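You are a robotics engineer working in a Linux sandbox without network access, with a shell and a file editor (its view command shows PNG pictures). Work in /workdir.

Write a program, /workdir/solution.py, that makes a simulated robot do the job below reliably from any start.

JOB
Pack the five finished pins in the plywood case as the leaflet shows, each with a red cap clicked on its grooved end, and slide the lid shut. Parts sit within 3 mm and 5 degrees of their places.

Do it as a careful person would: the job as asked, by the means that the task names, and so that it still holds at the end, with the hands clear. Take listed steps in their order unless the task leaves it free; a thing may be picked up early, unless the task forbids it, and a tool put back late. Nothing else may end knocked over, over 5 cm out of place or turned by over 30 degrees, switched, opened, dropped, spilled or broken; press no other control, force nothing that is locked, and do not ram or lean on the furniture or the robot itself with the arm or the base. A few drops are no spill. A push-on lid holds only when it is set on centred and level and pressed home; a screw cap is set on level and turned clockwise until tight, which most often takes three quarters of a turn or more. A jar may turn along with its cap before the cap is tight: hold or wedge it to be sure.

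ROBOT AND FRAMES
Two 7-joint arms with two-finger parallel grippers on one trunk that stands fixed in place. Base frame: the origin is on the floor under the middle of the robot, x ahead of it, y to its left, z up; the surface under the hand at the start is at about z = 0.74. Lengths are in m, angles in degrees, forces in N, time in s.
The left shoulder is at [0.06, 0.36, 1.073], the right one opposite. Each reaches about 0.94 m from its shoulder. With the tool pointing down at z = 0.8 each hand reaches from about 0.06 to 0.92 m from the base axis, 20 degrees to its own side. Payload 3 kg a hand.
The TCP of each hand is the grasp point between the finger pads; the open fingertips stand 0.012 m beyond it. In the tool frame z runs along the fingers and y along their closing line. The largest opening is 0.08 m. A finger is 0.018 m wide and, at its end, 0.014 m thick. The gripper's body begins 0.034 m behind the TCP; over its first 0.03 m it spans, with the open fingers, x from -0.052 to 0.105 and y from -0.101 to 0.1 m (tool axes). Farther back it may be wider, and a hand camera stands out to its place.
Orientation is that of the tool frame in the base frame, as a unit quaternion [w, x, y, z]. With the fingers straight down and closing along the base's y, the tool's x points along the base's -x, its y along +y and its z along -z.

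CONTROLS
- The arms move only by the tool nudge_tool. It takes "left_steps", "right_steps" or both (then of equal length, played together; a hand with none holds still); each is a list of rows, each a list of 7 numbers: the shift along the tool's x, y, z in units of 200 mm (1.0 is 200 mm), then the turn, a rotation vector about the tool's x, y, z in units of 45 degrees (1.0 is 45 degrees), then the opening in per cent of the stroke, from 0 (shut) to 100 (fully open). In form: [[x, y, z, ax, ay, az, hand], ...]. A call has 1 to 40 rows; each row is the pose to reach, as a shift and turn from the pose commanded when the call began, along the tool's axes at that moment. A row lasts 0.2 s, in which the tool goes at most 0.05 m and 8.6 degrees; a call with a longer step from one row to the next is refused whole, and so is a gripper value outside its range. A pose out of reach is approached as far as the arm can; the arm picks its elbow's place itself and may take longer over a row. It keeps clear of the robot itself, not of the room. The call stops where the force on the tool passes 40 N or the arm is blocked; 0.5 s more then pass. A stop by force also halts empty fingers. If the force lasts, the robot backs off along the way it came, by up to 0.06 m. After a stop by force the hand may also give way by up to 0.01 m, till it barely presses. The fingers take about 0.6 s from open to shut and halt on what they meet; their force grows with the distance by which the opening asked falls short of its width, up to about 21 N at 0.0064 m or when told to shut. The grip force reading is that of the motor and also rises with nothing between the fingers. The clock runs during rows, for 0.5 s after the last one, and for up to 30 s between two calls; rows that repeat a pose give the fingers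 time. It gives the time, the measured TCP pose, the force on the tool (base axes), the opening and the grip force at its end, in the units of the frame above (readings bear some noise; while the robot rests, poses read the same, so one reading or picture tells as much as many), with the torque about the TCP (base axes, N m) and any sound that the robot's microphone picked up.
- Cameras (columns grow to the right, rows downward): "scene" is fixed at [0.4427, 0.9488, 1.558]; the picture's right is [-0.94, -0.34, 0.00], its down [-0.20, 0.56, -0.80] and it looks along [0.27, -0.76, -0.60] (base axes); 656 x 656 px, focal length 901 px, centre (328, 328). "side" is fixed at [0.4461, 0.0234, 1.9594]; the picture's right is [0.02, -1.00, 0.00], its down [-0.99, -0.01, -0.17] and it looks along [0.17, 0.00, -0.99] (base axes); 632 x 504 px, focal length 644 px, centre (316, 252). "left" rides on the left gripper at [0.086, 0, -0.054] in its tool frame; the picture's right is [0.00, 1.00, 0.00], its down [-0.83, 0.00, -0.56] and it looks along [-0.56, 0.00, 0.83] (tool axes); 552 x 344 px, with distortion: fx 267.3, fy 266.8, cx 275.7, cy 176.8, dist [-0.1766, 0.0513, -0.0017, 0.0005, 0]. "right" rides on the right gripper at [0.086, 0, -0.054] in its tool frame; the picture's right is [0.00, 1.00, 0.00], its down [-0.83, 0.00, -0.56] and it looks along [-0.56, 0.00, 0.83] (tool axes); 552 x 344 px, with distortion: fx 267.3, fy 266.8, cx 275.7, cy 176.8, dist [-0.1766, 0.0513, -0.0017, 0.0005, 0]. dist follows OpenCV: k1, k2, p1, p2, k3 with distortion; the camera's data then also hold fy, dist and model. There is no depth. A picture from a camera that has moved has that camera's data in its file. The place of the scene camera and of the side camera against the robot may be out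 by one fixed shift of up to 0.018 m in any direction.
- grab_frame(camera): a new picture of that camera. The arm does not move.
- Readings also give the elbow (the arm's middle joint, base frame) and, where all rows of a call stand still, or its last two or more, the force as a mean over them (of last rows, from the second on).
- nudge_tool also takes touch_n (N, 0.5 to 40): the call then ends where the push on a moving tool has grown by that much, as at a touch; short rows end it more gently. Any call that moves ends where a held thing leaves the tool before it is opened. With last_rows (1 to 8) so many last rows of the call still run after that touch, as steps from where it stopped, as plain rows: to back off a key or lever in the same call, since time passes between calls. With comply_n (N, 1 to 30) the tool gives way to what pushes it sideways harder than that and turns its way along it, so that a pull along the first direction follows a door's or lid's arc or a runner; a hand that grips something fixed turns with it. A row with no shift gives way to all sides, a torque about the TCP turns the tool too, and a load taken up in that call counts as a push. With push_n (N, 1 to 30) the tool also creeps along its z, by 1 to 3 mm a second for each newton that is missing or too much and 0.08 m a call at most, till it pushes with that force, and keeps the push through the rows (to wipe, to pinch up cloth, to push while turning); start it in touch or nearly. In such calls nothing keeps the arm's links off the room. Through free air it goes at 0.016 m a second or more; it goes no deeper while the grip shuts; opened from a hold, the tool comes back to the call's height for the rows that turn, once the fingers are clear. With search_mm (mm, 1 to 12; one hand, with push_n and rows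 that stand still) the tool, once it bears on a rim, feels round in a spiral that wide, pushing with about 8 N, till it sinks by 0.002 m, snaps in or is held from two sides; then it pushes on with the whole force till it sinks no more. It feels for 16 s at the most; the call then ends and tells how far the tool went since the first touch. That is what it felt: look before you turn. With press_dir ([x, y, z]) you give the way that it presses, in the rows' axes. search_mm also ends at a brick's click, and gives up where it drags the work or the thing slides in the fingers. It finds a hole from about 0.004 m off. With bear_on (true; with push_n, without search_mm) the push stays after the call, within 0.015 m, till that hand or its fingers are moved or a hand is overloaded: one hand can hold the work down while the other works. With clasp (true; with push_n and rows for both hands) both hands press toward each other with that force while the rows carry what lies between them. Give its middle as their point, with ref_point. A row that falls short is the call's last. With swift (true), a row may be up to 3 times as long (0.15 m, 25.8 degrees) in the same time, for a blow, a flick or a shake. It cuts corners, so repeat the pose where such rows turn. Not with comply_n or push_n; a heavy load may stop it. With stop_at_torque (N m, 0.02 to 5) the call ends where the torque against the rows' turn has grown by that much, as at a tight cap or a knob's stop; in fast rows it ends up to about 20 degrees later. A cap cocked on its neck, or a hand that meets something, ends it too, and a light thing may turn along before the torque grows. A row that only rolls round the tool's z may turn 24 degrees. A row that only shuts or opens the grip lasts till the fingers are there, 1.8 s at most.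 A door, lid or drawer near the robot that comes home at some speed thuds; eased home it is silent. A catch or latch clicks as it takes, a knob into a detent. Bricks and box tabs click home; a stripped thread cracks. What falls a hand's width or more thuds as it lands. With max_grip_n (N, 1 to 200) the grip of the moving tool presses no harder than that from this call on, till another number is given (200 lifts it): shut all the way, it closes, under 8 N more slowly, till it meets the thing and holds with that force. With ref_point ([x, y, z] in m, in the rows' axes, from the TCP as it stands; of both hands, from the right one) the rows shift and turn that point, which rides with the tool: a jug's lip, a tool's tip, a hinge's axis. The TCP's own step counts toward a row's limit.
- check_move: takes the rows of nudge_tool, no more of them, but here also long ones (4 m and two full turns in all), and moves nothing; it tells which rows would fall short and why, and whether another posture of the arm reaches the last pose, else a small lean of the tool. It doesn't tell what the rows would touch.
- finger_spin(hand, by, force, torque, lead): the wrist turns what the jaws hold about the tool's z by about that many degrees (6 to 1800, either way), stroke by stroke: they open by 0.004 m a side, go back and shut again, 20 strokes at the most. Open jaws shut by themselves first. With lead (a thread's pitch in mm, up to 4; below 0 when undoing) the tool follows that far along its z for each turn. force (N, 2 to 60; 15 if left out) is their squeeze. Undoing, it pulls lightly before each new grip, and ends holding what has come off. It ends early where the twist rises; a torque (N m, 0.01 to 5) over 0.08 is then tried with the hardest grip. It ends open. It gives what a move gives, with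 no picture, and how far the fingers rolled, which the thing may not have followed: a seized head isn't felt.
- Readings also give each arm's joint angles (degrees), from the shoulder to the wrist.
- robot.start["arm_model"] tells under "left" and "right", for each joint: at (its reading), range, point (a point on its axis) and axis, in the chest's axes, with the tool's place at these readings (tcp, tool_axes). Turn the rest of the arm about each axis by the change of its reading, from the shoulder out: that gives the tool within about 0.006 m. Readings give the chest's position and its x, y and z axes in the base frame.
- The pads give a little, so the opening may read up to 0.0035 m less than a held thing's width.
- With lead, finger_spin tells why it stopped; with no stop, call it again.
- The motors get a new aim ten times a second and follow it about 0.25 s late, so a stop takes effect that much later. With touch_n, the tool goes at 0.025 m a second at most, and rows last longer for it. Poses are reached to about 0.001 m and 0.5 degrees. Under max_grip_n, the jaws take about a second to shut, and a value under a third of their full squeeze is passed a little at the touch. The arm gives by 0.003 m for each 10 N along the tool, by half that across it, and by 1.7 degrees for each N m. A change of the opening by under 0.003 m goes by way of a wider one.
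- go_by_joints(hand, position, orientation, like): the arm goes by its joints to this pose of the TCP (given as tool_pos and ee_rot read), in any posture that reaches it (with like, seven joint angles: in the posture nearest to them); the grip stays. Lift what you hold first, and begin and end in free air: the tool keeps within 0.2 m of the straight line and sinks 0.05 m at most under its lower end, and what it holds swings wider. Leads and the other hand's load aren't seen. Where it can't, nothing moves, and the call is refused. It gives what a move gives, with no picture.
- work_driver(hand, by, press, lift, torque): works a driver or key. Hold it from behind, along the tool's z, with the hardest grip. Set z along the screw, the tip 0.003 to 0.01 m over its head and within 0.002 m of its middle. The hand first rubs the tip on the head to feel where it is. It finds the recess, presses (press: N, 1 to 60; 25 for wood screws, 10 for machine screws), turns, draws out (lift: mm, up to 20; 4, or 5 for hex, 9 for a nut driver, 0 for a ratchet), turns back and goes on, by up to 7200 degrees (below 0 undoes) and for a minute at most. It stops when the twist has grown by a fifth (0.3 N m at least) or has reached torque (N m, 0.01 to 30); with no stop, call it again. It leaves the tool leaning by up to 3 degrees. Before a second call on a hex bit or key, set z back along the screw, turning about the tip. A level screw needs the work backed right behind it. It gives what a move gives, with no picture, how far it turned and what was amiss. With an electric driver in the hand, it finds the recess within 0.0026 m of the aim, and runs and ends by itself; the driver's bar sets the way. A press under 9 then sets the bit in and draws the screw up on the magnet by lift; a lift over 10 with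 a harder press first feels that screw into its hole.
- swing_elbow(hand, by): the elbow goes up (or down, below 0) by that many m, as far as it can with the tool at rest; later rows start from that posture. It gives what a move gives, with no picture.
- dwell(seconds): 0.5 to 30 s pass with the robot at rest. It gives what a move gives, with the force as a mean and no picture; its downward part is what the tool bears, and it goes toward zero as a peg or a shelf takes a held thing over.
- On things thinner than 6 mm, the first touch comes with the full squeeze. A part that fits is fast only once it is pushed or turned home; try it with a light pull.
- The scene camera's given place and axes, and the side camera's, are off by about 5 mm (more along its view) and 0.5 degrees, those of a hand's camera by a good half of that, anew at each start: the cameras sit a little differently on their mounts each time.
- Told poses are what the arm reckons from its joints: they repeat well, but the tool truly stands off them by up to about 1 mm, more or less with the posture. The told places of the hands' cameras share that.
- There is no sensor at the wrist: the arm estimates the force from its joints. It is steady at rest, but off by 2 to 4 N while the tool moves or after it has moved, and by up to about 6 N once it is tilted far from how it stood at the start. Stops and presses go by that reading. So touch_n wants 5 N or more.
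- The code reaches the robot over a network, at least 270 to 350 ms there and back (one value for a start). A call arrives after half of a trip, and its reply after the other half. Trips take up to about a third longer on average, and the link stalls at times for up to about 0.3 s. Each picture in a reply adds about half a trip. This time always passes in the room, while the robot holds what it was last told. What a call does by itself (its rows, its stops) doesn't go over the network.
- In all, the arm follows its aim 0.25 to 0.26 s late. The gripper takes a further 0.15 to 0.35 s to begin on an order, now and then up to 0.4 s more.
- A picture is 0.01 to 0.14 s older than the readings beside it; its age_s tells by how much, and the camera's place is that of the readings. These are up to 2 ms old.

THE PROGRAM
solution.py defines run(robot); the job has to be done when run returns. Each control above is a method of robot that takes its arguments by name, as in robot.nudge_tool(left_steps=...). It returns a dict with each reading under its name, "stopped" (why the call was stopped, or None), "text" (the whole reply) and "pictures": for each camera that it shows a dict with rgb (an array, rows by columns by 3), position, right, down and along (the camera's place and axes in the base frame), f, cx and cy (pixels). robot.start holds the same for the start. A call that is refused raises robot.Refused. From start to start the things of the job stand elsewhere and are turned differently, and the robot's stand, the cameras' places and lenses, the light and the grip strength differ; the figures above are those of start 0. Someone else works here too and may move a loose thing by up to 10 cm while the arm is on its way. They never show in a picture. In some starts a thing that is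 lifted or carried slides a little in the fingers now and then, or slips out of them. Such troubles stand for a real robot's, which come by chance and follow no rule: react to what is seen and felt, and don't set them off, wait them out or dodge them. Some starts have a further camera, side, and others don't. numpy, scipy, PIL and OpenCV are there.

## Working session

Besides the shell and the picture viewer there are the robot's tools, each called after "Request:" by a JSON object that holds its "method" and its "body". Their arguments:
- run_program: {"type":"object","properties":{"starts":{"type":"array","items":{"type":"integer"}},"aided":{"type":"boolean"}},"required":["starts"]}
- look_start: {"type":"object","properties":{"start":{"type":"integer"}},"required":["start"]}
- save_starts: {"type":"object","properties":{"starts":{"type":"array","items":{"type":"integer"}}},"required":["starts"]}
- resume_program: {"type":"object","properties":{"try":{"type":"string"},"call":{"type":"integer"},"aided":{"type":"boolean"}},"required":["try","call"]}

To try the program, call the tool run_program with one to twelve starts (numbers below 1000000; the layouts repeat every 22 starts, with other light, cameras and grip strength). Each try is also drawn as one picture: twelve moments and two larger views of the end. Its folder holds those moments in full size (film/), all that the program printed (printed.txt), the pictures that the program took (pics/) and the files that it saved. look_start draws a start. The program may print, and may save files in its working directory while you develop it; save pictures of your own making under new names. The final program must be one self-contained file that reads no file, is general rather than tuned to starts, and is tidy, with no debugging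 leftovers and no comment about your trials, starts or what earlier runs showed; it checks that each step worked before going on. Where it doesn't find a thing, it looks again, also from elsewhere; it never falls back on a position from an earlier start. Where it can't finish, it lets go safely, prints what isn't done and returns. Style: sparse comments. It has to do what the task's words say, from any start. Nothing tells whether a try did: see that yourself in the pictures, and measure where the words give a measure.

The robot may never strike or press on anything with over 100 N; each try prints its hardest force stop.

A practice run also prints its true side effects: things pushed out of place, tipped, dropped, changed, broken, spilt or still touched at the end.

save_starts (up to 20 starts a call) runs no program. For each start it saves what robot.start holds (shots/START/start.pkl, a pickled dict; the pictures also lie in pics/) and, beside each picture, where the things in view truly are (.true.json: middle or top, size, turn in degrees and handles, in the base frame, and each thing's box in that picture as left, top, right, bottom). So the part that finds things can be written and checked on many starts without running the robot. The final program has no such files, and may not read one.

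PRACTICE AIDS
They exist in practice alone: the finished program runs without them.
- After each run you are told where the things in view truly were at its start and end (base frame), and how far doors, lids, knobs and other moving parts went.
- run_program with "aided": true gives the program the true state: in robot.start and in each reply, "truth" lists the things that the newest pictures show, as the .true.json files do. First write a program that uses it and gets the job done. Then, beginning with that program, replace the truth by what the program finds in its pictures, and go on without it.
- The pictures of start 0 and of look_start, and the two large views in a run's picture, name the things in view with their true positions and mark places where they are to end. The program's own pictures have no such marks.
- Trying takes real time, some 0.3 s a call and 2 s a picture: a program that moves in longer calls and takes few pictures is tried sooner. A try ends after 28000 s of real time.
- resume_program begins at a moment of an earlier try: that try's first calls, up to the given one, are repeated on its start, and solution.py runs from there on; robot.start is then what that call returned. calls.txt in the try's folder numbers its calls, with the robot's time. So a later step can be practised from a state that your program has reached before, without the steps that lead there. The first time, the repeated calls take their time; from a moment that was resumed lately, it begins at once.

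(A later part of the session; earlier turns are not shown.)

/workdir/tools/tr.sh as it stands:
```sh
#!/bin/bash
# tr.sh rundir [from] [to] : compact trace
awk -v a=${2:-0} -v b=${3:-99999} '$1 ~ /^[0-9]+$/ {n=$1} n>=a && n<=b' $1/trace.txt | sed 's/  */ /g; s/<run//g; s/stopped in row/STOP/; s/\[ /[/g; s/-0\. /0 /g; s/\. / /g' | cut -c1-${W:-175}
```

Request:
{"method": "run_program", "body": {"starts": [280,281,282,283,284,285,286,287,288,289,290,291]}}

```text
start 280: the program ran to its end; ended at 700 s after 316 calls; force stops 0; side effects: none; picture: runs/054_start280/film.png
truly, at the start (base frame, m): plywood case middle [0.793, -0.028, 0.769], turned -112.0 degrees; beech comb middle [0.802, -0.269, 0.75], turned -89.0 degrees; black comb middle [0.915, 0.241, 0.748], turned -94.0 degrees; beech comb middle [0.893, -0.25, 0.75], turned -112.0 degrees; black comb middle [0.82, 0.246, 0.748], turned -64.0 degrees; finished steel pin middle [0.719, 0.351, 0.823], turned -97.0 degrees; finished steel pin middle [0.713, 0.307, 0.823], turned -97.0 degrees; finished steel pin middle [0.708, 0.262, 0.823], turned -97.0 degrees; finished steel pin middle [0.703, 0.217, 0.823], turned -97.0 degrees; finished steel pin middle [0.697, 0.173, 0.823], turned -97.0 degrees; sliding plywood lid middle [0.67, -0.324, 0.752], turned -83.0 degrees; red end cap middle [0.592, 0.269, 0.749], turned -105.0 degrees; red end cap middle [0.631, 0.316, 0.749], turned -66.0 degrees; red end cap middle [0.585, 0.23, 0.749], turned -85.0 degrees; red end cap middle [0.582, 0.153, 0.749], turned -71.0 degrees; red end cap middle [0.614, 0.195, 0.749], turned -97.0 degrees
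truly, at the end (base frame, m): plywood case middle [0.826, -0.074, 0.769], turned -112.0 degrees; beech comb middle [0.861, -0.089, 0.756], turned -112.0 degrees; black comb middle [0.79, -0.06, 0.775], turned -112.0 degrees; beech comb middle [0.791, -0.06, 0.756], turned -112.0 degrees; black comb middle [0.861, -0.089, 0.775], turned -112.0 degrees; finished steel pin middle [0.849, -0.015, 0.766], turned -112.0 degrees; finished steel pin middle [0.801, -0.134, 0.766], turned -112.0 degrees; finished steel pin middle [0.837, -0.045, 0.766], turned -112.0 degrees; finished steel pin middle [0.813, -0.104, 0.766], turned -112.0 degrees; finished steel pin middle [0.824, -0.074, 0.766], turned -112.0 degrees; sliding plywood lid middle [0.822, -0.073, 0.798], turned -112.0 degrees; red end cap middle [0.888, -0.1, 0.766], turned -112.0 degrees; red end cap middle [0.913, -0.041, 0.766], turned -112.0 degrees; red end cap middle [0.877, -0.13, 0.766], turned -112.0 degrees; red end cap middle [0.865, -0.16, 0.766], turned -112.0 degrees; red end cap middle [0.901, -0.071, 0.766], turned -112.0 degrees
[22] Setback: the case is not where it was.

start 281: the program ran to its end; ended at 1104 s after 440 calls; force stops 1, the hardest at 40 N; side effects: none; picture: runs/054_start281/film.png
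truly, at the start (base frame, m): plywood case middle [0.809, -0.049, 0.769], turned -89.0 degrees; beech comb middle [0.673, -0.127, 0.75], turned -108.0 degrees; black comb middle [0.818, 0.266, 0.748], turned -83.0 degrees; beech comb middle [0.824, -0.255, 0.75], turned -119.0 degrees; black comb middle [0.87, 0.156, 0.748], turned -90.0 degrees; finished steel pin middle [0.745, 0.3, 0.823], turned -100.0 degrees; finished steel pin middle [0.737, 0.256, 0.823], turned -100.0 degrees; finished steel pin middle [0.729, 0.211, 0.823], turned -100.0 degrees; finished steel pin middle [0.72, 0.167, 0.823], turned -100.0 degrees; finished steel pin middle [0.712, 0.123, 0.823], turned -100.0 degrees; sliding plywood lid middle [0.642, -0.359, 0.752], turned -98.0 degrees; red end cap middle [0.644, 0.358, 0.749], turned -111.0 degrees; red end cap middle [0.598, 0.236, 0.749], turned -95.0 degrees; red end cap middle [0.616, 0.293, 0.749], turned -87.0 degrees; red end cap middle [0.599, 0.071, 0.749], turned -76.0 degrees; red end cap middle [0.555, 0.095, 0.749], turned -68.0 degrees
truly, at the end (base frame, m): plywood case middle [0.661, -0.075, 0.769], turned -84.0 degrees; beech comb middle [0.699, -0.07, 0.756], turned -84.0 degrees; black comb middle [0.818, 0.266, 0.748], turned -83.0 degrees; beech comb middle [0.623, -0.078, 0.756], turned -84.0 degrees; black comb middle [0.87, 0.156, 0.748], turned -90.0 degrees; finished steel pin middle [0.653, -0.011, 0.766], turned -84.0 degrees; finished steel pin middle [0.667, -0.138, 0.766], turned -84.0 degrees; finished steel pin middle [0.656, -0.042, 0.766], turned -84.0 degrees; finished steel pin middle [0.663, -0.106, 0.766], turned -84.0 degrees; finished steel pin middle [0.712, 0.123, 0.823], turned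 -100.0 degrees; sliding plywood lid middle [0.642, -0.359, 0.752], turned -98.0 degrees; red end cap middle [0.732, -0.099, 0.766], turned -84.0 degrees; red end cap middle [0.735, -0.131, 0.766], turned -84.0 degrees; red end cap middle [0.724, -0.035, 0.766], turned -84.0 degrees; red end cap middle [0.62, 0.11, 0.748], turned 109.0 degrees; red end cap middle [0.721, -0.004, 0.766], turned -84.0 degrees
[214] Setback: the cap left the fingers.
[341] Setback: the left arm did not get there (stopped in row 15 (left hand): the force on the tool passed its limit at 40 N (the readings are from after the stop); the commanded pose is now the measured one).
[356] Setback: no cap can be grasped where it is.
[370] Setback: no cap can be grasped where it is.
[384] Setback: no cap can be grasped where it is.
[398] Setback: no cap can be grasped where it is.
[412] Setback: no cap can be grasped where it is.
[426] Setback: no cap can be grasped where it is.
[440] Setback: no cap can be grasped where it is.
[440] Not done, as there were too many setbacks. Still to go in: 1 x capped pin, 2 x black comb, 1 x lid.

start 282: the program ran to its end; ended at 751 s after 344 calls; force stops 0; side effects: none; picture: runs/054_start282/film.png
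truly, at the start (base frame, m): plywood case middle [0.777, -0.028, 0.769], turned -99.0 degrees; beech comb middle [0.784, -0.276, 0.75], turned -91.0 degrees; black comb middle [0.84, 0.227, 0.748], turned -86.0 degrees; beech comb middle [0.871, -0.292, 0.75], turned -59.0 degrees; black comb middle [0.927, 0.236, 0.748], turned -80.0 degrees; finished steel pin middle [0.748, 0.301, 0.823], turned -87.0 degrees; finished steel pin middle [0.751, 0.256, 0.823], turned -87.0 degrees; finished steel pin middle [0.753, 0.211, 0.823], turned -87.0 degrees; finished steel pin middle [0.756, 0.166, 0.823], turned -87.0 degrees; finished steel pin middle [0.758, 0.121, 0.823], turned -87.0 degrees; sliding plywood lid middle [0.643, -0.258, 0.752], turned -90.0 degrees; red end cap middle [0.68, 0.299, 0.749], turned -124.0 degrees; red end cap middle [0.565, 0.26, 0.749], turned -109.0 degrees; red end cap middle [0.567, 0.166, 0.749], turned -54.0 degrees; red end cap middle [0.634, 0.251, 0.749], turned -91.0 degrees; red end cap middle [0.555, 0.082, 0.749], turned -105.0 degrees
truly, at the end (base frame, m): plywood case middle [0.777, -0.029, 0.769], turned -99.0 degrees; beech comb middle [0.814, -0.034, 0.756], turned -99.0 degrees; black comb middle [0.814, -0.034, 0.775], turned -99.0 degrees; beech comb middle [0.739, -0.023, 0.756], turned 81.0 degrees; black comb middle [0.739, -0.023, 0.775], turned -99.0 degrees; finished steel pin middle [0.786, 0.035, 0.766], turned -99.0 degrees; finished steel pin middle [0.766, -0.092, 0.766], turned -99.0 degrees; finished steel pin middle [0.781, 0.003, 0.766], turned -99.0 degrees; finished steel pin middle [0.771, -0.06, 0.766], turned -99.0 degrees; finished steel pin middle [0.776, -0.029, 0.766], turned -99.0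 degrees; sliding plywood lid middle [0.772, -0.028, 0.798], turned -99.0 degrees; red end cap middle [0.839, -0.071, 0.766], turned -99.0 degrees; red end cap middle [0.834, -0.102, 0.766], turned -99.0 degrees; red end cap middle [0.85, -0.007, 0.766], turned 82.0 degrees; red end cap middle [0.854, 0.024, 0.766], turned -99.0 degrees; red end cap middle [0.844, -0.039, 0.766], turned -99.0 degrees
[223] Setback: the fingers did not close on the cap.

start 283: the program ran to its end; ended at 738 s after 347 calls; force stops 0; side effects: none; picture: runs/054_start283/film.png
truly, at the start (base frame, m): plywood case middle [0.763, -0.044, 0.769], turned -82.0 degrees; beech comb middle [0.79, -0.263, 0.75], turned -88.0 degrees; black comb middle [0.829, 0.262, 0.748], turned -104.0 degrees; beech comb middle [0.919, -0.218, 0.75], turned -87.0 degrees; black comb middle [0.9, 0.198, 0.748], turned -83.0 degrees; finished steel pin middle [0.741, 0.364, 0.823], turned -89.0 degrees; finished steel pin middle [0.742, 0.319, 0.823], turned -89.0 degrees; finished steel pin middle [0.743, 0.274, 0.823], turned -89.0 degrees; finished steel pin middle [0.744, 0.229, 0.823], turned -89.0 degrees; finished steel pin middle [0.746, 0.184, 0.823], turned -89.0 degrees; sliding plywood lid middle [0.632, -0.31, 0.752], turned -88.0 degrees; red end cap middle [0.758, 0.424, 0.749], turned -102.0 degrees; red end cap middle [0.58, 0.308, 0.749], turned -102.0 degrees; red end cap middle [0.587, 0.113, 0.749], turned -101.0 degrees; red end cap middle [0.617, 0.24, 0.749], turned -106.0 degrees; red end cap middle [0.604, 0.021, 0.749], turned -54.0 degrees
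truly, at the end (base frame, m): plywood case middle [0.825, -0.025, 0.769], turned -82.0 degrees; beech comb middle [0.863, -0.02, 0.756], turned -82.0 degrees; black comb middle [0.863, -0.02, 0.775], turned -82.0 degrees; beech comb middle [0.788, -0.03, 0.756], turned -82.0 degrees; black comb middle [0.787, -0.03, 0.775], turned -82.0 degrees; finished steel pin middle [0.815, 0.038, 0.766], turned -82.0 degrees; finished steel pin middle [0.832, -0.089, 0.766], turned -82.0 degrees; finished steel pin middle [0.819, 0.007, 0.766], turned -82.0 degrees; finished steel pin middle [0.829, -0.057, 0.766], turned -82.0 degrees; finished steel pin middle [0.824, -0.025, 0.766], turned -82.0 degrees; sliding plywood lid middle [0.821, -0.026, 0.798], turned -82.0 degrees; red end cap middle [0.897, -0.048, 0.766], turned 98.0 degrees; red end cap middle [0.9, -0.08, 0.766], turned -82.0 degrees; red end cap middle [0.888, 0.016, 0.766], turned -82.0 degrees; red end cap middle [0.884, 0.047, 0.766], turned -82.0 degrees; red end cap middle [0.893, -0.016, 0.766], turned -82.0 degrees
[36] Setback: the case is not where it was.

start 284: the program ran to its end; ended at 1482 s after 611 calls; force stops 0; side effects: none; picture: runs/054_start284/film.png
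truly, at the start (base frame, m): plywood case middle [0.753, -0.026, 0.769], turned -110.0 degrees; beech comb middle [0.811, -0.246, 0.75], turned -87.0 degrees; black comb middle [0.842, 0.211, 0.748], turned -90.0 degrees; beech comb middle [0.848, -0.266, 0.75], turned -89.0 degrees; black comb middle [0.931, 0.225, 0.748], turned -105.0 degrees; finished steel pin middle [0.763, 0.375, 0.823], turned -88.0 degrees; finished steel pin middle [0.764, 0.33, 0.823], turned -88.0 degrees; finished steel pin middle [0.766, 0.285, 0.823], turned -88.0 degrees; finished steel pin middle [0.767, 0.24, 0.823], turned -88.0 degrees; finished steel pin middle [0.768, 0.195, 0.823], turned -88.0 degrees; sliding plywood lid middle [0.68, -0.325, 0.752], turned -96.0 degrees; red end cap middle [0.688, 0.219, 0.749], turned -124.0 degrees; red end cap middle [0.585, 0.324, 0.749], turned -114.0 degrees; red end cap middle [0.627, 0.267, 0.749], turned -81.0 degrees; red end cap middle [0.635, 0.216, 0.749], turned -96.0 degrees; red end cap middle [0.608, 0.116, 0.749], turned -105.0 degrees
truly, at the end (base frame, m): plywood case middle [0.752, -0.027, 0.769], turned -111.0 degrees; beech comb middle [0.716, -0.013, 0.756], turned 69.0 degrees; black comb middle [0.787, -0.04, 0.775], turned -111.0 degrees; beech comb middle [0.788, -0.041, 0.756], turned -111.0 degrees; black comb middle [0.716, -0.013, 0.775], turned -111.0 degrees; finished steel pin middle [0.774, 0.033, 0.766], turned -111.0 degrees; finished steel pin middle [0.728, -0.087, 0.766], turned -111.0 degrees; finished steel pin middle [0.763, 0.003, 0.766], turned -111.0 degrees; finished steel pin middle [0.74, -0.057, 0.766], turned -111.0 degrees; finished steel pin middle [0.751, -0.027, 0.766],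 turned -111.0 degrees; sliding plywood lid middle [0.748, -0.025, 0.798], turned -111.0 degrees; red end cap middle [0.816, -0.051, 0.766], turned -111.0 degrees; red end cap middle [0.805, -0.081, 0.766], turned -111.0 degrees; red end cap middle [0.827, -0.021, 0.766], turned -111.0 degrees; red end cap middle [0.838, 0.009, 0.766], turned -111.0 degrees; leaflet middle [0.988, -0.104, 0.873], turned -89.0 degrees
[38] Setback: the beech comb left the fingers.
[179] Setback: no beech comb can be grasped as it has to be.
[253] Setback: the fingers met something by the beech comb.
[572] Setback: the lid left the fingers.

start 285: the program ran to its end; ended at 715 s after 315 calls; force stops 0; side effects: none; picture: runs/054_start285/film.png
truly, at the start (base frame, m): plywood case middle [0.81, -0.049, 0.769], turned -89.0 degrees; beech comb middle [0.797, -0.25, 0.75], turned -90.0 degrees; black comb middle [0.846, 0.232, 0.748], turned -90.0 degrees; beech comb middle [0.852, -0.273, 0.75], turned -72.0 degrees; black comb middle [0.891, 0.155, 0.748], turned -101.0 degrees; finished steel pin middle [0.765, 0.33, 0.823], turned -105.0 degrees; finished steel pin middle [0.754, 0.287, 0.823], turned -105.0 degrees; finished steel pin middle [0.742, 0.243, 0.823], turned -105.0 degrees; finished steel pin middle [0.731, 0.2, 0.823], turned -105.0 degrees; finished steel pin middle [0.72, 0.156, 0.823], turned -105.0 degrees; sliding plywood lid middle [0.656, -0.368, 0.752], turned -73.0 degrees; red end cap middle [0.589, 0.306, 0.749], turned -71.0 degrees; red end cap middle [0.556, 0.185, 0.749], turned -96.0 degrees; red end cap middle [0.598, 0.256, 0.749], turned -107.0 degrees; red end cap middle [0.647, 0.083, 0.749], turned -71.0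 degrees; red end cap middle [0.596, 0.028, 0.749], turned -58.0 degrees
truly, at the end (base frame, m): plywood case middle [0.81, -0.047, 0.769], turned -88.0 degrees; beech comb middle [0.848, -0.046, 0.756], turned -88.0 degrees; black comb middle [0.847, -0.046, 0.775], turned -88.0 degrees; beech comb middle [0.771, -0.048, 0.756], turned -88.0 degrees; black comb middle [0.772, -0.048, 0.775], turned -88.0 degrees; finished steel pin middle [0.807, 0.017, 0.766], turned -88.0 degrees; finished steel pin middle [0.811, -0.111, 0.766], turned -88.0 degrees; finished steel pin middle [0.808, -0.015, 0.766], turned -88.0 degrees; finished steel pin middle [0.81, -0.079, 0.766], turned -88.0 degrees; finished steel pin middle [0.808, -0.047, 0.766], turned -88.0 degrees; sliding plywood lid middle [0.805, -0.047, 0.798], turned -88.0 degrees; red end cap middle [0.876, -0.013, 0.766], turned -88.0 degrees; red end cap middle [0.876, 0.019, 0.766], turned -88.0 degrees; red end cap middle [0.879, -0.109, 0.766], turned -88.0 degrees; red end cap middle [0.877, -0.045, 0.766], turned 92.0 degrees; red end cap middle [0.878, -0.077, 0.766], turned -88.0 degrees

start 286: the program ran to its end; ended at 693 s after 311 calls; force stops 0; side effects: none; picture: runs/054_start286/film.png
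truly, at the start (base frame, m): plywood case middle [0.792, -0.037, 0.769], turned -96.0 degrees; beech comb middle [0.912, -0.25, 0.75], turned -95.0 degrees; black comb middle [0.847, 0.217, 0.748], turned -91.0 degrees; beech comb middle [0.847, -0.279, 0.75], turned -111.0 degrees; black comb middle [0.881, 0.178, 0.748], turned -89.0 degrees; finished steel pin middle [0.72, 0.37, 0.823], turned -78.0 degrees; finished steel pin middle [0.73, 0.326, 0.823], turned -78.0 degrees; finished steel pin middle [0.739, 0.282, 0.823], turned -78.0 degrees; finished steel pin middle [0.749, 0.238, 0.823], turned -78.0 degrees; finished steel pin middle [0.758, 0.194, 0.823], turned -78.0 degrees; sliding plywood lid middle [0.666, -0.317, 0.752], turned -100.0 degrees; red end cap middle [0.57, 0.32, 0.749], turned -119.0 degrees; red end cap middle [0.557, 0.226, 0.749], turned -90.0 degrees; red end cap middle [0.591, 0.239, 0.749], turned -77.0 degrees; red end cap middle [0.581, 0.14, 0.749], turned -96.0 degrees; red end cap middle [0.631, 0.091, 0.749], turned -105.0 degrees
truly, at the end (base frame, m): plywood case middle [0.791, -0.037, 0.769], turned -96.0 degrees; beech comb middle [0.753, -0.034, 0.756], turned -96.0 degrees; black comb middle [0.829, -0.041, 0.775], turned 84.0 degrees; beech comb middle [0.829, -0.041, 0.756], turned -96.0 degrees; black comb middle [0.753, -0.034, 0.775], turned 84.0 degrees; finished steel pin middle [0.796, 0.026, 0.766], turned -96.0 degrees; finished steel pin middle [0.784, -0.101, 0.766], turned -96.0 degrees; finished steel pin middle [0.793, -0.006, 0.766], turned -96.0 degrees; finished steel pin middle [0.787, -0.069, 0.766], turned -96.0 degrees; finished steel pin middle [0.79, -0.038, 0.766], turned -96.0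 degrees; sliding plywood lid middle [0.787, -0.036, 0.798], turned -96.0 degrees; red end cap middle [0.862, -0.013, 0.766], turned -96.0 degrees; red end cap middle [0.856, -0.076, 0.766], turned -96.0 degrees; red end cap middle [0.852, -0.108, 0.766], turned -96.0 degrees; red end cap middle [0.865, 0.019, 0.766], turned -96.0 degrees; red end cap middle [0.859, -0.044, 0.766], turned -96.0 degrees

start 287: the program ran to its end; ended at 830 s after 367 calls; force stops 0; side effects: none; picture: runs/054_start287/film.png
truly, at the start (base frame, m): plywood case middle [0.751, -0.005, 0.769], turned -105.0 degrees; beech comb middle [0.789, -0.263, 0.75], turned -87.0 degrees; black comb middle [0.837, 0.239, 0.748], turned -89.0 degrees; beech comb middle [0.849, -0.267, 0.75], turned -95.0 degrees; black comb middle [0.919, 0.182, 0.748], turned -115.0 degrees; finished steel pin middle [0.739, 0.336, 0.823], turned -83.0 degrees; finished steel pin middle [0.744, 0.291, 0.823], turned -83.0 degrees; finished steel pin middle [0.75, 0.246, 0.823], turned -83.0 degrees; finished steel pin middle [0.755, 0.202, 0.823], turned -83.0 degrees; finished steel pin middle [0.76, 0.157, 0.823], turned -83.0 degrees; sliding plywood lid middle [0.661, -0.351, 0.752], turned -76.0 degrees; red end cap middle [0.555, 0.202, 0.749], turned -107.0 degrees; red end cap middle [0.607, 0.297, 0.749], turned -100.0 degrees; red end cap middle [0.558, 0.162, 0.749], turned -83.0 degrees; red end cap middle [0.66, 0.259, 0.749], turned -119.0 degrees; red end cap middle [0.594, 0.078, 0.749], turned -56.0 degrees
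truly, at the end (base frame, m): plywood case middle [0.751, -0.006, 0.769], turned -105.0 degrees; beech comb middle [0.788, -0.016, 0.756], turned -105.0 degrees; black comb middle [0.788, -0.016, 0.775], turned -105.0 degrees; beech comb middle [0.714, 0.004, 0.756], turned 75.0 degrees; black comb middle [0.714, 0.004, 0.775], turned 75.0 degrees; finished steel pin middle [0.767, 0.056, 0.766], turned -105.0 degrees; finished steel pin middle [0.733, -0.067, 0.766], turned -105.0 degrees; finished steel pin middle [0.758, 0.025, 0.766], turned -105.0 degrees; finished steel pin middle [0.742, -0.037, 0.766], turned -105.0 degrees; finished steel pin middle [0.75, -0.006, 0.766], turned -105.0 degrees; sliding plywood lid middle [0.747, -0.004, 0.798], turned -105.0 degrees; red end cap middle [0.825, 0.007, 0.766], turned -105.0 degrees; red end cap middle [0.834, 0.038, 0.766], turned -105.0 degrees; red end cap middle [0.809, -0.055, 0.766], turned -105.0 degrees; red end cap middle [0.8, -0.085, 0.766], turned -105.0 degrees; red end cap middle [0.817, -0.024, 0.766], turned 75.0 degrees
[245] Setback: the black comb left the fingers.

start 288: the program ran to its end; ended at 861 s after 376 calls; force stops 0; side effects: none; picture: runs/054_start288/film.png
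truly, at the start (base frame, m): plywood case middle [0.75, -0.029, 0.769], turned -82.0 degrees; beech comb middle [0.877, -0.288, 0.75], turned -85.0 degrees; black comb middle [0.84, 0.199, 0.748], turned -97.0 degrees; beech comb middle [0.811, -0.281, 0.75], turned -97.0 degrees; black comb middle [0.923, 0.235, 0.748], turned -112.0 degrees; finished steel pin middle [0.755, 0.339, 0.823], turned -98.0 degrees; finished steel pin middle [0.75, 0.294, 0.823], turned -98.0 degrees; finished steel pin middle [0.744, 0.25, 0.823], turned -98.0 degrees; finished steel pin middle [0.738, 0.205, 0.823], turned -98.0 degrees; finished steel pin middle [0.732, 0.161, 0.823], turned -98.0 degrees; sliding plywood lid middle [0.657, -0.329, 0.752], turned -65.0 degrees; red end cap middle [0.576, 0.327, 0.749], turned -120.0 degrees; red end cap middle [0.628, 0.324, 0.749], turned -62.0 degrees; red end cap middle [0.559, 0.199, 0.749], turned -92.0 degrees; red end cap middle [0.588, 0.137, 0.749], turned -122.0 degrees; red end cap middle [0.648, 0.147, 0.749], turned -53.0 degrees
truly, at the end (base frame, m): plywood case middle [0.749, -0.028, 0.769], turned -82.0 degrees; beech comb middle [0.712, -0.033, 0.756], turned -82.0 degrees; black comb middle [0.787, -0.022, 0.775], turned -82.0 degrees; beech comb middle [0.787, -0.022, 0.756], turned -82.0 degrees; black comb middle [0.712, -0.033, 0.775], turned 98.0 degrees; finished steel pin middle [0.739, 0.036, 0.766], turned -82.0 degrees; finished steel pin middle [0.758, -0.091, 0.766], turned -82.0 degrees; finished steel pin middle [0.744, 0.004, 0.766], turned -82.0 degrees; finished steel pin middle [0.752, -0.059, 0.766], turned -82.0 degrees; finished steel pin middle [0.749, -0.028, 0.766], turned -82.0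 degrees; sliding plywood lid middle [0.745, -0.029, 0.798], turned -82.0 degrees; red end cap middle [0.826, -0.081, 0.766], turned -82.0 degrees; red end cap middle [0.812, 0.014, 0.766], turned -82.0 degrees; red end cap middle [0.808, 0.046, 0.766], turned -82.0 degrees; red end cap middle [0.821, -0.049, 0.766], turned -82.0 degrees; red end cap middle [0.817, -0.018, 0.766], turned 98.0 degrees
[251] Setback: the black comb left the fingers.

start 289: the program ran to its end; ended at 758 s after 345 calls; force stops 0; side effects: none; picture: runs/054_start289/film.png
truly, at the start (base frame, m): plywood case middle [0.785, -0.041, 0.769], turned -85.0 degrees; beech comb middle [0.79, -0.299, 0.75], turned -89.0 degrees; black comb middle [0.836, 0.186, 0.748], turned -83.0 degrees; beech comb middle [0.865, -0.248, 0.75], turned -75.0 degrees; black comb middle [0.881, 0.212, 0.748], turned -86.0 degrees; finished steel pin middle [0.735, 0.314, 0.823], turned -84.0 degrees; finished steel pin middle [0.74, 0.269, 0.823], turned -84.0 degrees; finished steel pin middle [0.745, 0.224, 0.823], turned -84.0 degrees; finished steel pin middle [0.75, 0.18, 0.823], turned -84.0 degrees; finished steel pin middle [0.755, 0.135, 0.823], turned -84.0 degrees; sliding plywood lid middle [0.642, -0.281, 0.752], turned -92.0 degrees; red end cap middle [0.58, 0.256, 0.749], turned -106.0 degrees; red end cap middle [0.618, 0.327, 0.749], turned -81.0 degrees; red end cap middle [0.574, 0.176, 0.749], turned -123.0 degrees; red end cap middle [0.565, 0.113, 0.749], turned -68.0 degrees; red end cap middle [0.619, 0.191, 0.749], turned -60.0 degrees
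truly, at the end (base frame, m): plywood case middle [0.784, -0.041, 0.769], turned -85.0 degrees; beech comb middle [0.822, -0.038, 0.756], turned -85.0 degrees; black comb middle [0.822, -0.038, 0.775], turned -85.0 degrees; beech comb middle [0.746, -0.044, 0.756], turned -85.0 degrees; black comb middle [0.747, -0.044, 0.775], turned -85.0 degrees; finished steel pin middle [0.778, 0.022, 0.766], turned -85.0 degrees; finished steel pin middle [0.788, -0.105, 0.766], turned -85.0 degrees; finished steel pin middle [0.781, -0.009, 0.766], turned -85.0 degrees; finished steel pin middle [0.786, -0.073, 0.766], turned -85.0 degrees; finished steel pin middle [0.784, -0.041, 0.766], turned -85.0 degrees; sliding plywood lid middle [0.78, -0.042, 0.798], turned -85.0 degrees; red end cap middle [0.85, -0.004, 0.766], turned -85.0 degrees; red end cap middle [0.853, -0.036, 0.766], turned -85.0 degrees; red end cap middle [0.857, -0.1, 0.766], turned -85.0 degrees; red end cap middle [0.847, 0.028, 0.766], turned -85.0 degrees; red end cap middle [0.855, -0.068, 0.766], turned -85.0 degrees
[60] Setback: the beech comb left the fingers.
[154] Setback: the capped pin has shifted in the fingers.

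start 290: the program ran to its end; ended at 715 s after 329 calls; force stops 0; side effects: none; picture: runs/054_start290/film.png
truly, at the start (base frame, m): plywood case middle [0.78, -0.031, 0.769], turned -86.0 degrees; beech comb middle [0.798, -0.233, 0.75], turned -91.0 degrees; black comb middle [0.839, 0.193, 0.748], turned -93.0 degrees; beech comb middle [0.898, -0.234, 0.75], turned -61.0 degrees; black comb middle [0.895, 0.17, 0.748], turned -73.0 degrees; finished steel pin middle [0.77, 0.309, 0.823], turned -110.0 degrees; finished steel pin middle [0.755, 0.266, 0.823], turned -110.0 degrees; finished steel pin middle [0.739, 0.224, 0.823], turned -110.0 degrees; finished steel pin middle [0.724, 0.182, 0.823], turned -110.0 degrees; finished steel pin middle [0.708, 0.14, 0.823], turned -110.0 degrees; sliding plywood lid middle [0.626, -0.323, 0.752], turned -89.0 degrees; red end cap middle [0.557, 0.293, 0.749], turned -71.0 degrees; red end cap middle [0.576, 0.201, 0.749], turned -93.0 degrees; red end cap middle [0.605, 0.282, 0.749], turned -57.0 degrees; red end cap middle [0.633, 0.223, 0.749], turned -91.0 degrees; red end cap middle [0.613, 0.095, 0.749], turned -56.0 degrees
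truly, at the end (base frame, m): plywood case middle [0.78, -0.031, 0.769], turned -86.0 degrees; beech comb middle [0.818, -0.028, 0.756], turned -86.0 degrees; black comb middle [0.818, -0.028, 0.775], turned 94.0 degrees; beech comb middle [0.742, -0.034, 0.756], turned -86.0 degrees; black comb middle [0.742, -0.034, 0.775], turned -86.0 degrees; finished steel pin middle [0.774, 0.033, 0.766], turned -86.0 degrees; finished steel pin middle [0.783, -0.095, 0.766], turned -86.0 degrees; finished steel pin middle [0.776, 0.001, 0.766], turned -86.0 degrees; finished steel pin middle [0.781, -0.063, 0.766], turned -86.0 degrees; finished steel pin middle [0.778, -0.031, 0.766], turned -86.0 degrees; sliding plywood lid middle [0.776, -0.032, 0.798], turned -86.0 degrees; red end cap middle [0.843, 0.038, 0.766], turned -86.0 degrees; red end cap middle [0.85, -0.058, 0.766], turned -86.0 degrees; red end cap middle [0.852, -0.09, 0.766], turned -86.0 degrees; red end cap middle [0.845, 0.006, 0.766], turned -86.0 degrees; red end cap middle [0.847, -0.026, 0.766], turned 94.0 degrees

start 291: the program ran to its end; ended at 672 s after 312 calls; force stops 0; side effects: none; picture: runs/054_start291/film.png
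truly, at the start (base frame, m): plywood case middle [0.755, -0.014, 0.769], turned -82.0 degrees; beech comb middle [0.889, -0.251, 0.75], turned -92.0 degrees; black comb middle [0.842, 0.245, 0.748], turned -95.0 degrees; beech comb middle [0.833, -0.265, 0.75], turned -108.0 degrees; black comb middle [0.886, 0.149, 0.748], turned -95.0 degrees; finished steel pin middle [0.744, 0.392, 0.823], turned -83.0 degrees; finished steel pin middle [0.749, 0.347, 0.823], turned -83.0 degrees; finished steel pin middle [0.754, 0.303, 0.823], turned -83.0 degrees; finished steel pin middle [0.76, 0.258, 0.823], turned -83.0 degrees; finished steel pin middle [0.765, 0.213, 0.823], turned -83.0 degrees; sliding plywood lid middle [0.68, -0.323, 0.752], turned -82.0 degrees; red end cap middle [0.674, 0.275, 0.749], turned -123.0 degrees; red end cap middle [0.589, 0.277, 0.749], turned -111.0 degrees; red end cap middle [0.595, 0.139, 0.749], turned -60.0 degrees; red end cap middle [0.572, 0.191, 0.749], turned -112.0 degrees; red end cap middle [0.568, 0.081, 0.749], turned -63.0 degrees
truly, at the end (base frame, m): plywood case middle [0.754, -0.015, 0.769], turned -82.0 degrees; beech comb middle [0.717, -0.02, 0.756], turned -82.0 degrees; black comb middle [0.792, -0.009, 0.775], turned -82.0 degrees; beech comb middle [0.792, -0.009, 0.756], turned -82.0 degrees; black comb middle [0.717, -0.02, 0.775], turned -82.0 degrees; finished steel pin middle [0.744, 0.049, 0.766], turned -82.0 degrees; finished steel pin middle [0.762, -0.078, 0.766], turned -82.0 degrees; finished steel pin middle [0.749, 0.017, 0.766], turned -82.0 degrees; finished steel pin middle [0.758, -0.046, 0.766], turned -82.0 degrees; finished steel pin middle [0.753, -0.015, 0.766], turned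 -82.0 degrees; sliding plywood lid middle [0.75, -0.015, 0.798], turned -82.0 degrees; red end cap middle [0.817, 0.027, 0.766], turned -82.0 degrees; red end cap middle [0.812, 0.058, 0.766], turned -82.0 degrees; red end cap middle [0.826, -0.037, 0.766], turned 98.0 degrees; red end cap middle [0.83, -0.068, 0.766], turned -82.0 degrees; red end cap middle [0.821, -0.005, 0.766], turned 98.0 degrees
```

```bash
cd /workdir; W=150 tools/tr.sh runs/054_start281 208 345 | grep -v "LOOK\|confirm<look_round\|travel<go<look_round\|set_jaws<let_go\|offset<sits" | head -130
```

```text
 fit confirm<check_packed<pack_pin case [661 -73.8 0 0 0 5.7] d [0.1 0 0 0 0 0 ] 0.86 
 SNAP 208 capped pin 6
209 454.1 l travel<go<grasp [598.3 72.1 65.8] yaw -60.3 [-0.1 -0.4] w 38.1 F [0.2 1.3 -1.1] q 20 34 8 113 -9 33 -26 
 fit confirm<grasp<take cap [599.1 71.4 0 0 0 0 ] d [1.9 -0.4 0 0 0 0 ] 0.98 
211 456.0 l grasp<take<tackle [598.9 71.6 45.6] yaw -59.7 [0 0.3] w 38.1 F [0.3 -0.2 -1.3] q 20 37 8 112 -9 32 -26 
212 458.1 l grasp<take<tackle [599.2 71.2 16.5] yaw -60.3 [0.3 -0.2] w 38.1 F [-0.4 -0.3 0.1] q 21 41 7 111 -10 29 -25 
213 459.5 l set_jaws<close_on<grasp [599.1 71.2 16.5] yaw -60.3 [0.3 -0.2] w 16.5 F [-0.6 -0.7 0.1] q 21 41 7 111 -10 29 -25 
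214 461.3 l lift<take<tackle [599 71.1 56.8] yaw -60.3 [0.3 -0.2] w 0.0 F [-0.3 -0.1 -1.9] q 20 36 8 112 -9 33 -26 
##### Setback: the cap left the fingers.
216 464.4 l let_go<draw_back [599 71.1 86.7] yaw -60.3 [0.3 -0.2] w 9.9 F [-0.4 0.7 -2.1] q 20 32 9 113 -8 36 -26 
217 466.4 l rise<draw_back [598.7 72.2 225.4] yaw -60.3 [0.3 -0.2] w 9.9 F [-0.3 0 -2.4] q 18 18 11 112 -5 51 -29 
 SNAP 217 hunt cap
 STRAY cap [599.1 71.2 770 ] found 1s
 fit hunt<account cap [655 30.7 7.9 -21.7 -85.1 -22.8] d [0 0 0 0 0 -0.] 0.91 
 fit claim<hunt<account cap [713.6 125.7 140.3 -0.1 0.3 -10.8] d [0.9 1.8 -9.7 -0.2 0.3 0 ] 0.40 
 STRAY cap [647.1 35 770 ] found 1s
 fit hunt<account cap [655.3 30.7 7.7 -20 -85.1 -21.2] d [0 0 0 0 0 0.] 0.93 
 SNAP 229 capped pin 6
 SNAP 229 tackle cap
230 505.1 l travel<go<drag [647.2 35.1 51.8] yaw -89.8 [-0.1 0.1] w 0.0 F [-0.6 -0.1 -1.5] q 23 44 7 97 -7 40 -56 
231 507.9 l drag<tackle<fetch [647.4 34.4 29.1] yaw -89.8 [-0.1 0.1] w 0.0 F [-1.2 0.2 -0.3] q 23 47 6 96 -8 38 -56 STOP 10 (left hand): the force on 
232 512.4 l drag<tackle<fetch [568.4 73.6 28.4] yaw -89.9 [-0.2 -0.2] w 0.0 F [1.9 -1.6 8.2] q 22 36 7 118 -9 26 -55 
233 514.2 l drag<tackle<fetch [567.1 75.4 63.6] yaw -89.8 [0.1 0.1] w 0.0 F [-0.1 1.1 -1.7] q 21 31 8 120 -8 30 -55 
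 SNAP 233 hunt cap
 STRAY cap [566.7 74.9 770 ] found 1s
 fit hunt<account<fetch cap [558.6 77.9 8.4 117 -26.7 109.5] d [0 0 0 0 0 -0.] 0.99 
 fit claim<hunt<account cap [712.9 123.3 150 0 0 -10.7] d [0 0 0 0 0 -0.] 0.00 
 STRAY cap [566.7 74 770 ] found 1s
 fit hunt<account<fetch cap [575.1 69.8 8.5 -19.9 -86.9 -20.5] d [0 0 0 0 0 0.] 0.99 
 SNAP 245 hunt capped pin
246 554.3 l travel<park<go [500 480.6 308.4] yaw -0.1 [-0.1 -0.2] w 79.8 F [-1.1 -0.1 -0.9] q -11 -14 -4 138 -1 56 -14 
 STRAY capped pin [667.8 -138 770 ] found 6s
 fit hunt<account<fetch capped pin [592.4 -145.4 39 -124 -6.2 -124.7] d [0 0 0 0 0 -0.] 0.65 
 SNAP 258 tackle cap
259 593.5 r travel<park<go [499.9 -480.7 308.9] yaw 0.1 [0 -0.1] w 79.8 F [0.1 1.7 -0.8] q -23 -14 8 138 2 56 -17 
260 598.5 l travel<go<grasp [541.6 178 166.1] yaw -154.7 [-4.7 -8.9] w 37.8 F [0.7 0.1 0.1] q 16 7 5 141 2 22 -136 
261 601.6 l travel<go<grasp [556.4 79.2 64.7] yaw -205.7 [-5.8 -12.5] w 37.8 F [-0.6 -0.5 -1 ] q 22 28 5 130 -19 8 -161 
 fit confirm<grasp<take cap [559.4 76.8 8.9 114.3 -26.5 111.5] d [0 -0.3 -0.5 -0.1 0 0 ] 1.00 
263 603.5 l grasp<take<tackle [559.2 76.2 43.4] yaw -206.1 [-6.1 -12 ] w 37.8 F [0.3 1.6 0.2] q 22 32 5 128 -20 7 -161 
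264 605.6 l grasp<take<tackle [565.9 73.8 17.2] yaw -206.1 [-6.1 -12 ] w 37.8 F [-1.3 -0.8 0 ] q 23 36 3 125 -20 5 -160 
265 607.2 l set_jaws<close_on<grasp [566.1 74.3 17.1] yaw -206.1 [-5.9 -12.3] w 15.9 F [-0.3 0.1 -1.1] q 24 36 3 125 -21 5 -160 
266 609.1 l lift<take<tackle [566.1 74 56.5] yaw -206.1 [-5.9 -12.3] w 15.9 F [0 -1.4 -1.7] q 21 31 6 128 -20 9 -161 
267 613.8 l travel<go<put_down [553.4 73.2 37.5] yaw -165.2 [13.8 -52.3] w 15.9 F [0.8 -1 0.6] q 39 34 -2 124 -110 42 -25 
268 615.8 l put_down<fetch<cap_pin [554.2 73 18 ] yaw -164.6 [14.2 -52.2] w 15.9 F [0.5 0.6 3.7] q 39 37 -2 123 -111 43 -23 
270 619.1 l let_go<put_down<fetch [523.4 64.6 40.2] yaw -164.7 [14.4 -51.8] w 25.8 F [1.2 1.4 0.5] q 41 32 0 128 -108 45 -24 
 SNAP 270 hunt cap
 STRAY cap [560 75 770.] found 1s
 fit hunt<account<fetch cap [547.5 72 20.9 -175.3 -0.1 2.3] d [0 0 0 0 0 0.] 0.92 
 fit claim<hunt<account cap [712.7 123.4 150 0 0 -10.8] d [0 0 0 0 0 -0.] 0.00 
 STRAY cap [547.3 72.7 770 ] found 1s
 fit hunt<account<fetch cap [547.3 72.1 20.5 -178.3 0 -1.8] d [0 0 0 0 0 0.] 0.97 
 SNAP 283 hunt capped pin
284 662.5 l travel<park<go [499.8 478.4 311.1] yaw -0.2 [0.2 0 ] w 80.1 F [-0.6 -2 -1.9] q -6 -14 -9 138 -3 57 -13 
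 STRAY capped pin [667.6 -138.3 770 ] found 3s
 fit hunt<account<fetch capped pin [590.9 -145.8 39 -121.7 -6.3 -126.6] d [0 0 0 0 0 0.] 0.69 
 SNAP 296 tackle cap
297 702.2 r travel<park<go [500.5 -480.8 308.7] yaw 0.2 [0 -0.] w 79.8 F [0.5 0 -1.2] q -49 -17 33 137 11 57 -24 
298 706.0 l travel<go<grasp [534 68.9 67.2] yaw 0.0 [1.7 -16 ] w 37.5 F [0 -0.3 -0.8] q 26 27 3 130 -46 15 72 
 fit confirm<grasp<take cap [544.6 72 20.5 -178.3 0.1 -1.8] d [-3.2 -2.4 0 0 0 0 ] 0.99 
300 708.0 l grasp<take<tackle [534.4 71.1 45.9] yaw 0.0 [1.4 -16.2] w 37.5 F [-1 0.3 -0.9] q 28 30 0 129 -48 12 75 
301 710.0 l grasp<take<tackle [542.7 72.4 19.3] yaw -0.5 [1.8 -15.9] w 37.5 F [-1 -0.4 -1.1] q 29 34 -2 125 -50 10 75 
302 711.5 l set_jaws<close_on<grasp [542.6 72.3 19.6] yaw -0.5 [1.8 -15.9] w 16.2 F [-0.6 -0.5 0 ] q 29 34 -2 125 -50 10 75 
303 713.3 l lift<take<tackle [542.9 72.1 59.7] yaw -0.6 [1.8 -16 ] w 16.2 F [-0.7 0.5 -1.2] q 26 28 2 128 -46 14 71 
304 719.2 l travel<go<put_down [552.8 73.8 117.9] yaw -157.5 [14.3 -50.8] w 16.2 F [-0.5 0.3 0.4] q 36 22 1 129 -102 40 -30 
305 721.0 l travel<go<put_down [553.3 73.1 35.7] yaw -165.3 [13.8 -52.1] w 16.2 F [0.8 -0.8 0.8] q 36 34 1 124 -111 43 -26 
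306 723.1 l put_down<fetch<cap_pin [553.6 73.5 19.4] yaw -165.0 [14 -52.] w 16.2 F [0.9 1.5 -0.2] q 36 37 1 123 -112 44 -24 STOP 6 (left hand): the fo
308 726.4 l let_go<put_down<fetch [522.3 64.1 42.9] yaw -164.8 [14.1 -52 ] w 26.4 F [0.7 0.6 -1.5] q 38 31 3 128 -108 46 -25 
 SNAP 308 hunt cap
 STRAY cap [560 75 770.] found 1s
 fit hunt<account<fetch cap [543.7 75.4 8.3 -117.5 -16.3 -120 ] d [0 0 0 0 0 0.] 0.98 
 fit claim<hunt<account cap [712.9 123.3 150 0 0 -10.8] d [0 0 0 0 0 0.] 0.00 
 STRAY cap [552.4 77.9 770 ] found 1s
 fit hunt<account<fetch cap [544.2 74.7 8.4 -114.4 -16.5 -121.9] d [0 0 0 0 0 -0.] 0.98 
 SNAP 321 hunt capped pin
322 769.2 l travel<park<go [500.7 479.6 309.9] yaw -0.2 [0.3 -0.3] w 79.8 F [-1.7 -0.8 -1.4] q -12 -14 -3 138 -1 56 -14 
327 778.5 r rise<park<go [653 -193.4 289.7] yaw 74.6 [-0.1 0.1] w 79.8 F [-0.4 -0.8 -1.5] q -40 28 64 106 -28 64 -41 
328 780.7 r swing<park<go [576.3 -337 300.2] yaw 40.1 [-8.5 5.1] w 79.8 F [-0.3 0.3 -0.9] q -26 0 31 122 -9 64 -31 
329 782.8 r swing<park<go [499 -480.2 310.2] yaw 0.1 [0 0.1] w 79.8 F [0.1 1.3 -1.7] q -7 -14 -8 138 -2 57 -14 
 STRAY capped pin [667.6 -138.2 770 ] found 2s
 fit hunt<account<fetch capped pin [592.4 -146.3 27.3 -124.8 -6.3 -123.8] d [0 0 0 0 0 -0.] 0.76 
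 SNAP 337 tackle cap
338 816.6 r travel<park<go [500.4 -480.9 309.1] yaw 0.5 [-0.1 -0.3] w 79.8 F [0.2 1.6 0.2] q -14 -14 -2 138 0 56 -15 
339 820.5 l travel<go<drag [551.9 74.9 54.7] yaw -14.9 [-0.4 0.2] w 0.0 F [-1.1 0 -0.9] q 18 31 11 122 -11 28 23 
340 823.7 l drag<tackle<fetch [553 76.3 29.1] yaw -14.8 [0.1 -0.1] w 0.0 F [-0.7 0.2 -1.2] q 19 34 10 121 -13 25 24 STOP 11 (left hand): the force on 
341 827.4 l drag<tackle<fetch [619.1 116.1 28.7] yaw -14.8 [-0.2 0 ] w 6.0 F [-1.2 -0.5 1.7] q 14 39 10 112 -12 30 16 STOP 15 (left hand): the force o
##### Setback: the left arm did not get there (STOP 15 (left hand): the force on the tool passed its limit at 40 N (the readings are from after the st
343 830.5 l let_go<draw_back [618.8 115.1 58.4] yaw -14.9 [-0.2 -0.1] w 15.9 F [-1.5 0.5 -3.2] q 13 35 10 113 -11 33 16 
344 832.5 l rise<draw_back [619.5 114.9 224.9] yaw -14.8 [-0.1 0 ] w 15.9 F [-1.2 0.1 -2.4] q 11 18 14 112 -5 51 12 
 SNAP 344 hunt cap
```

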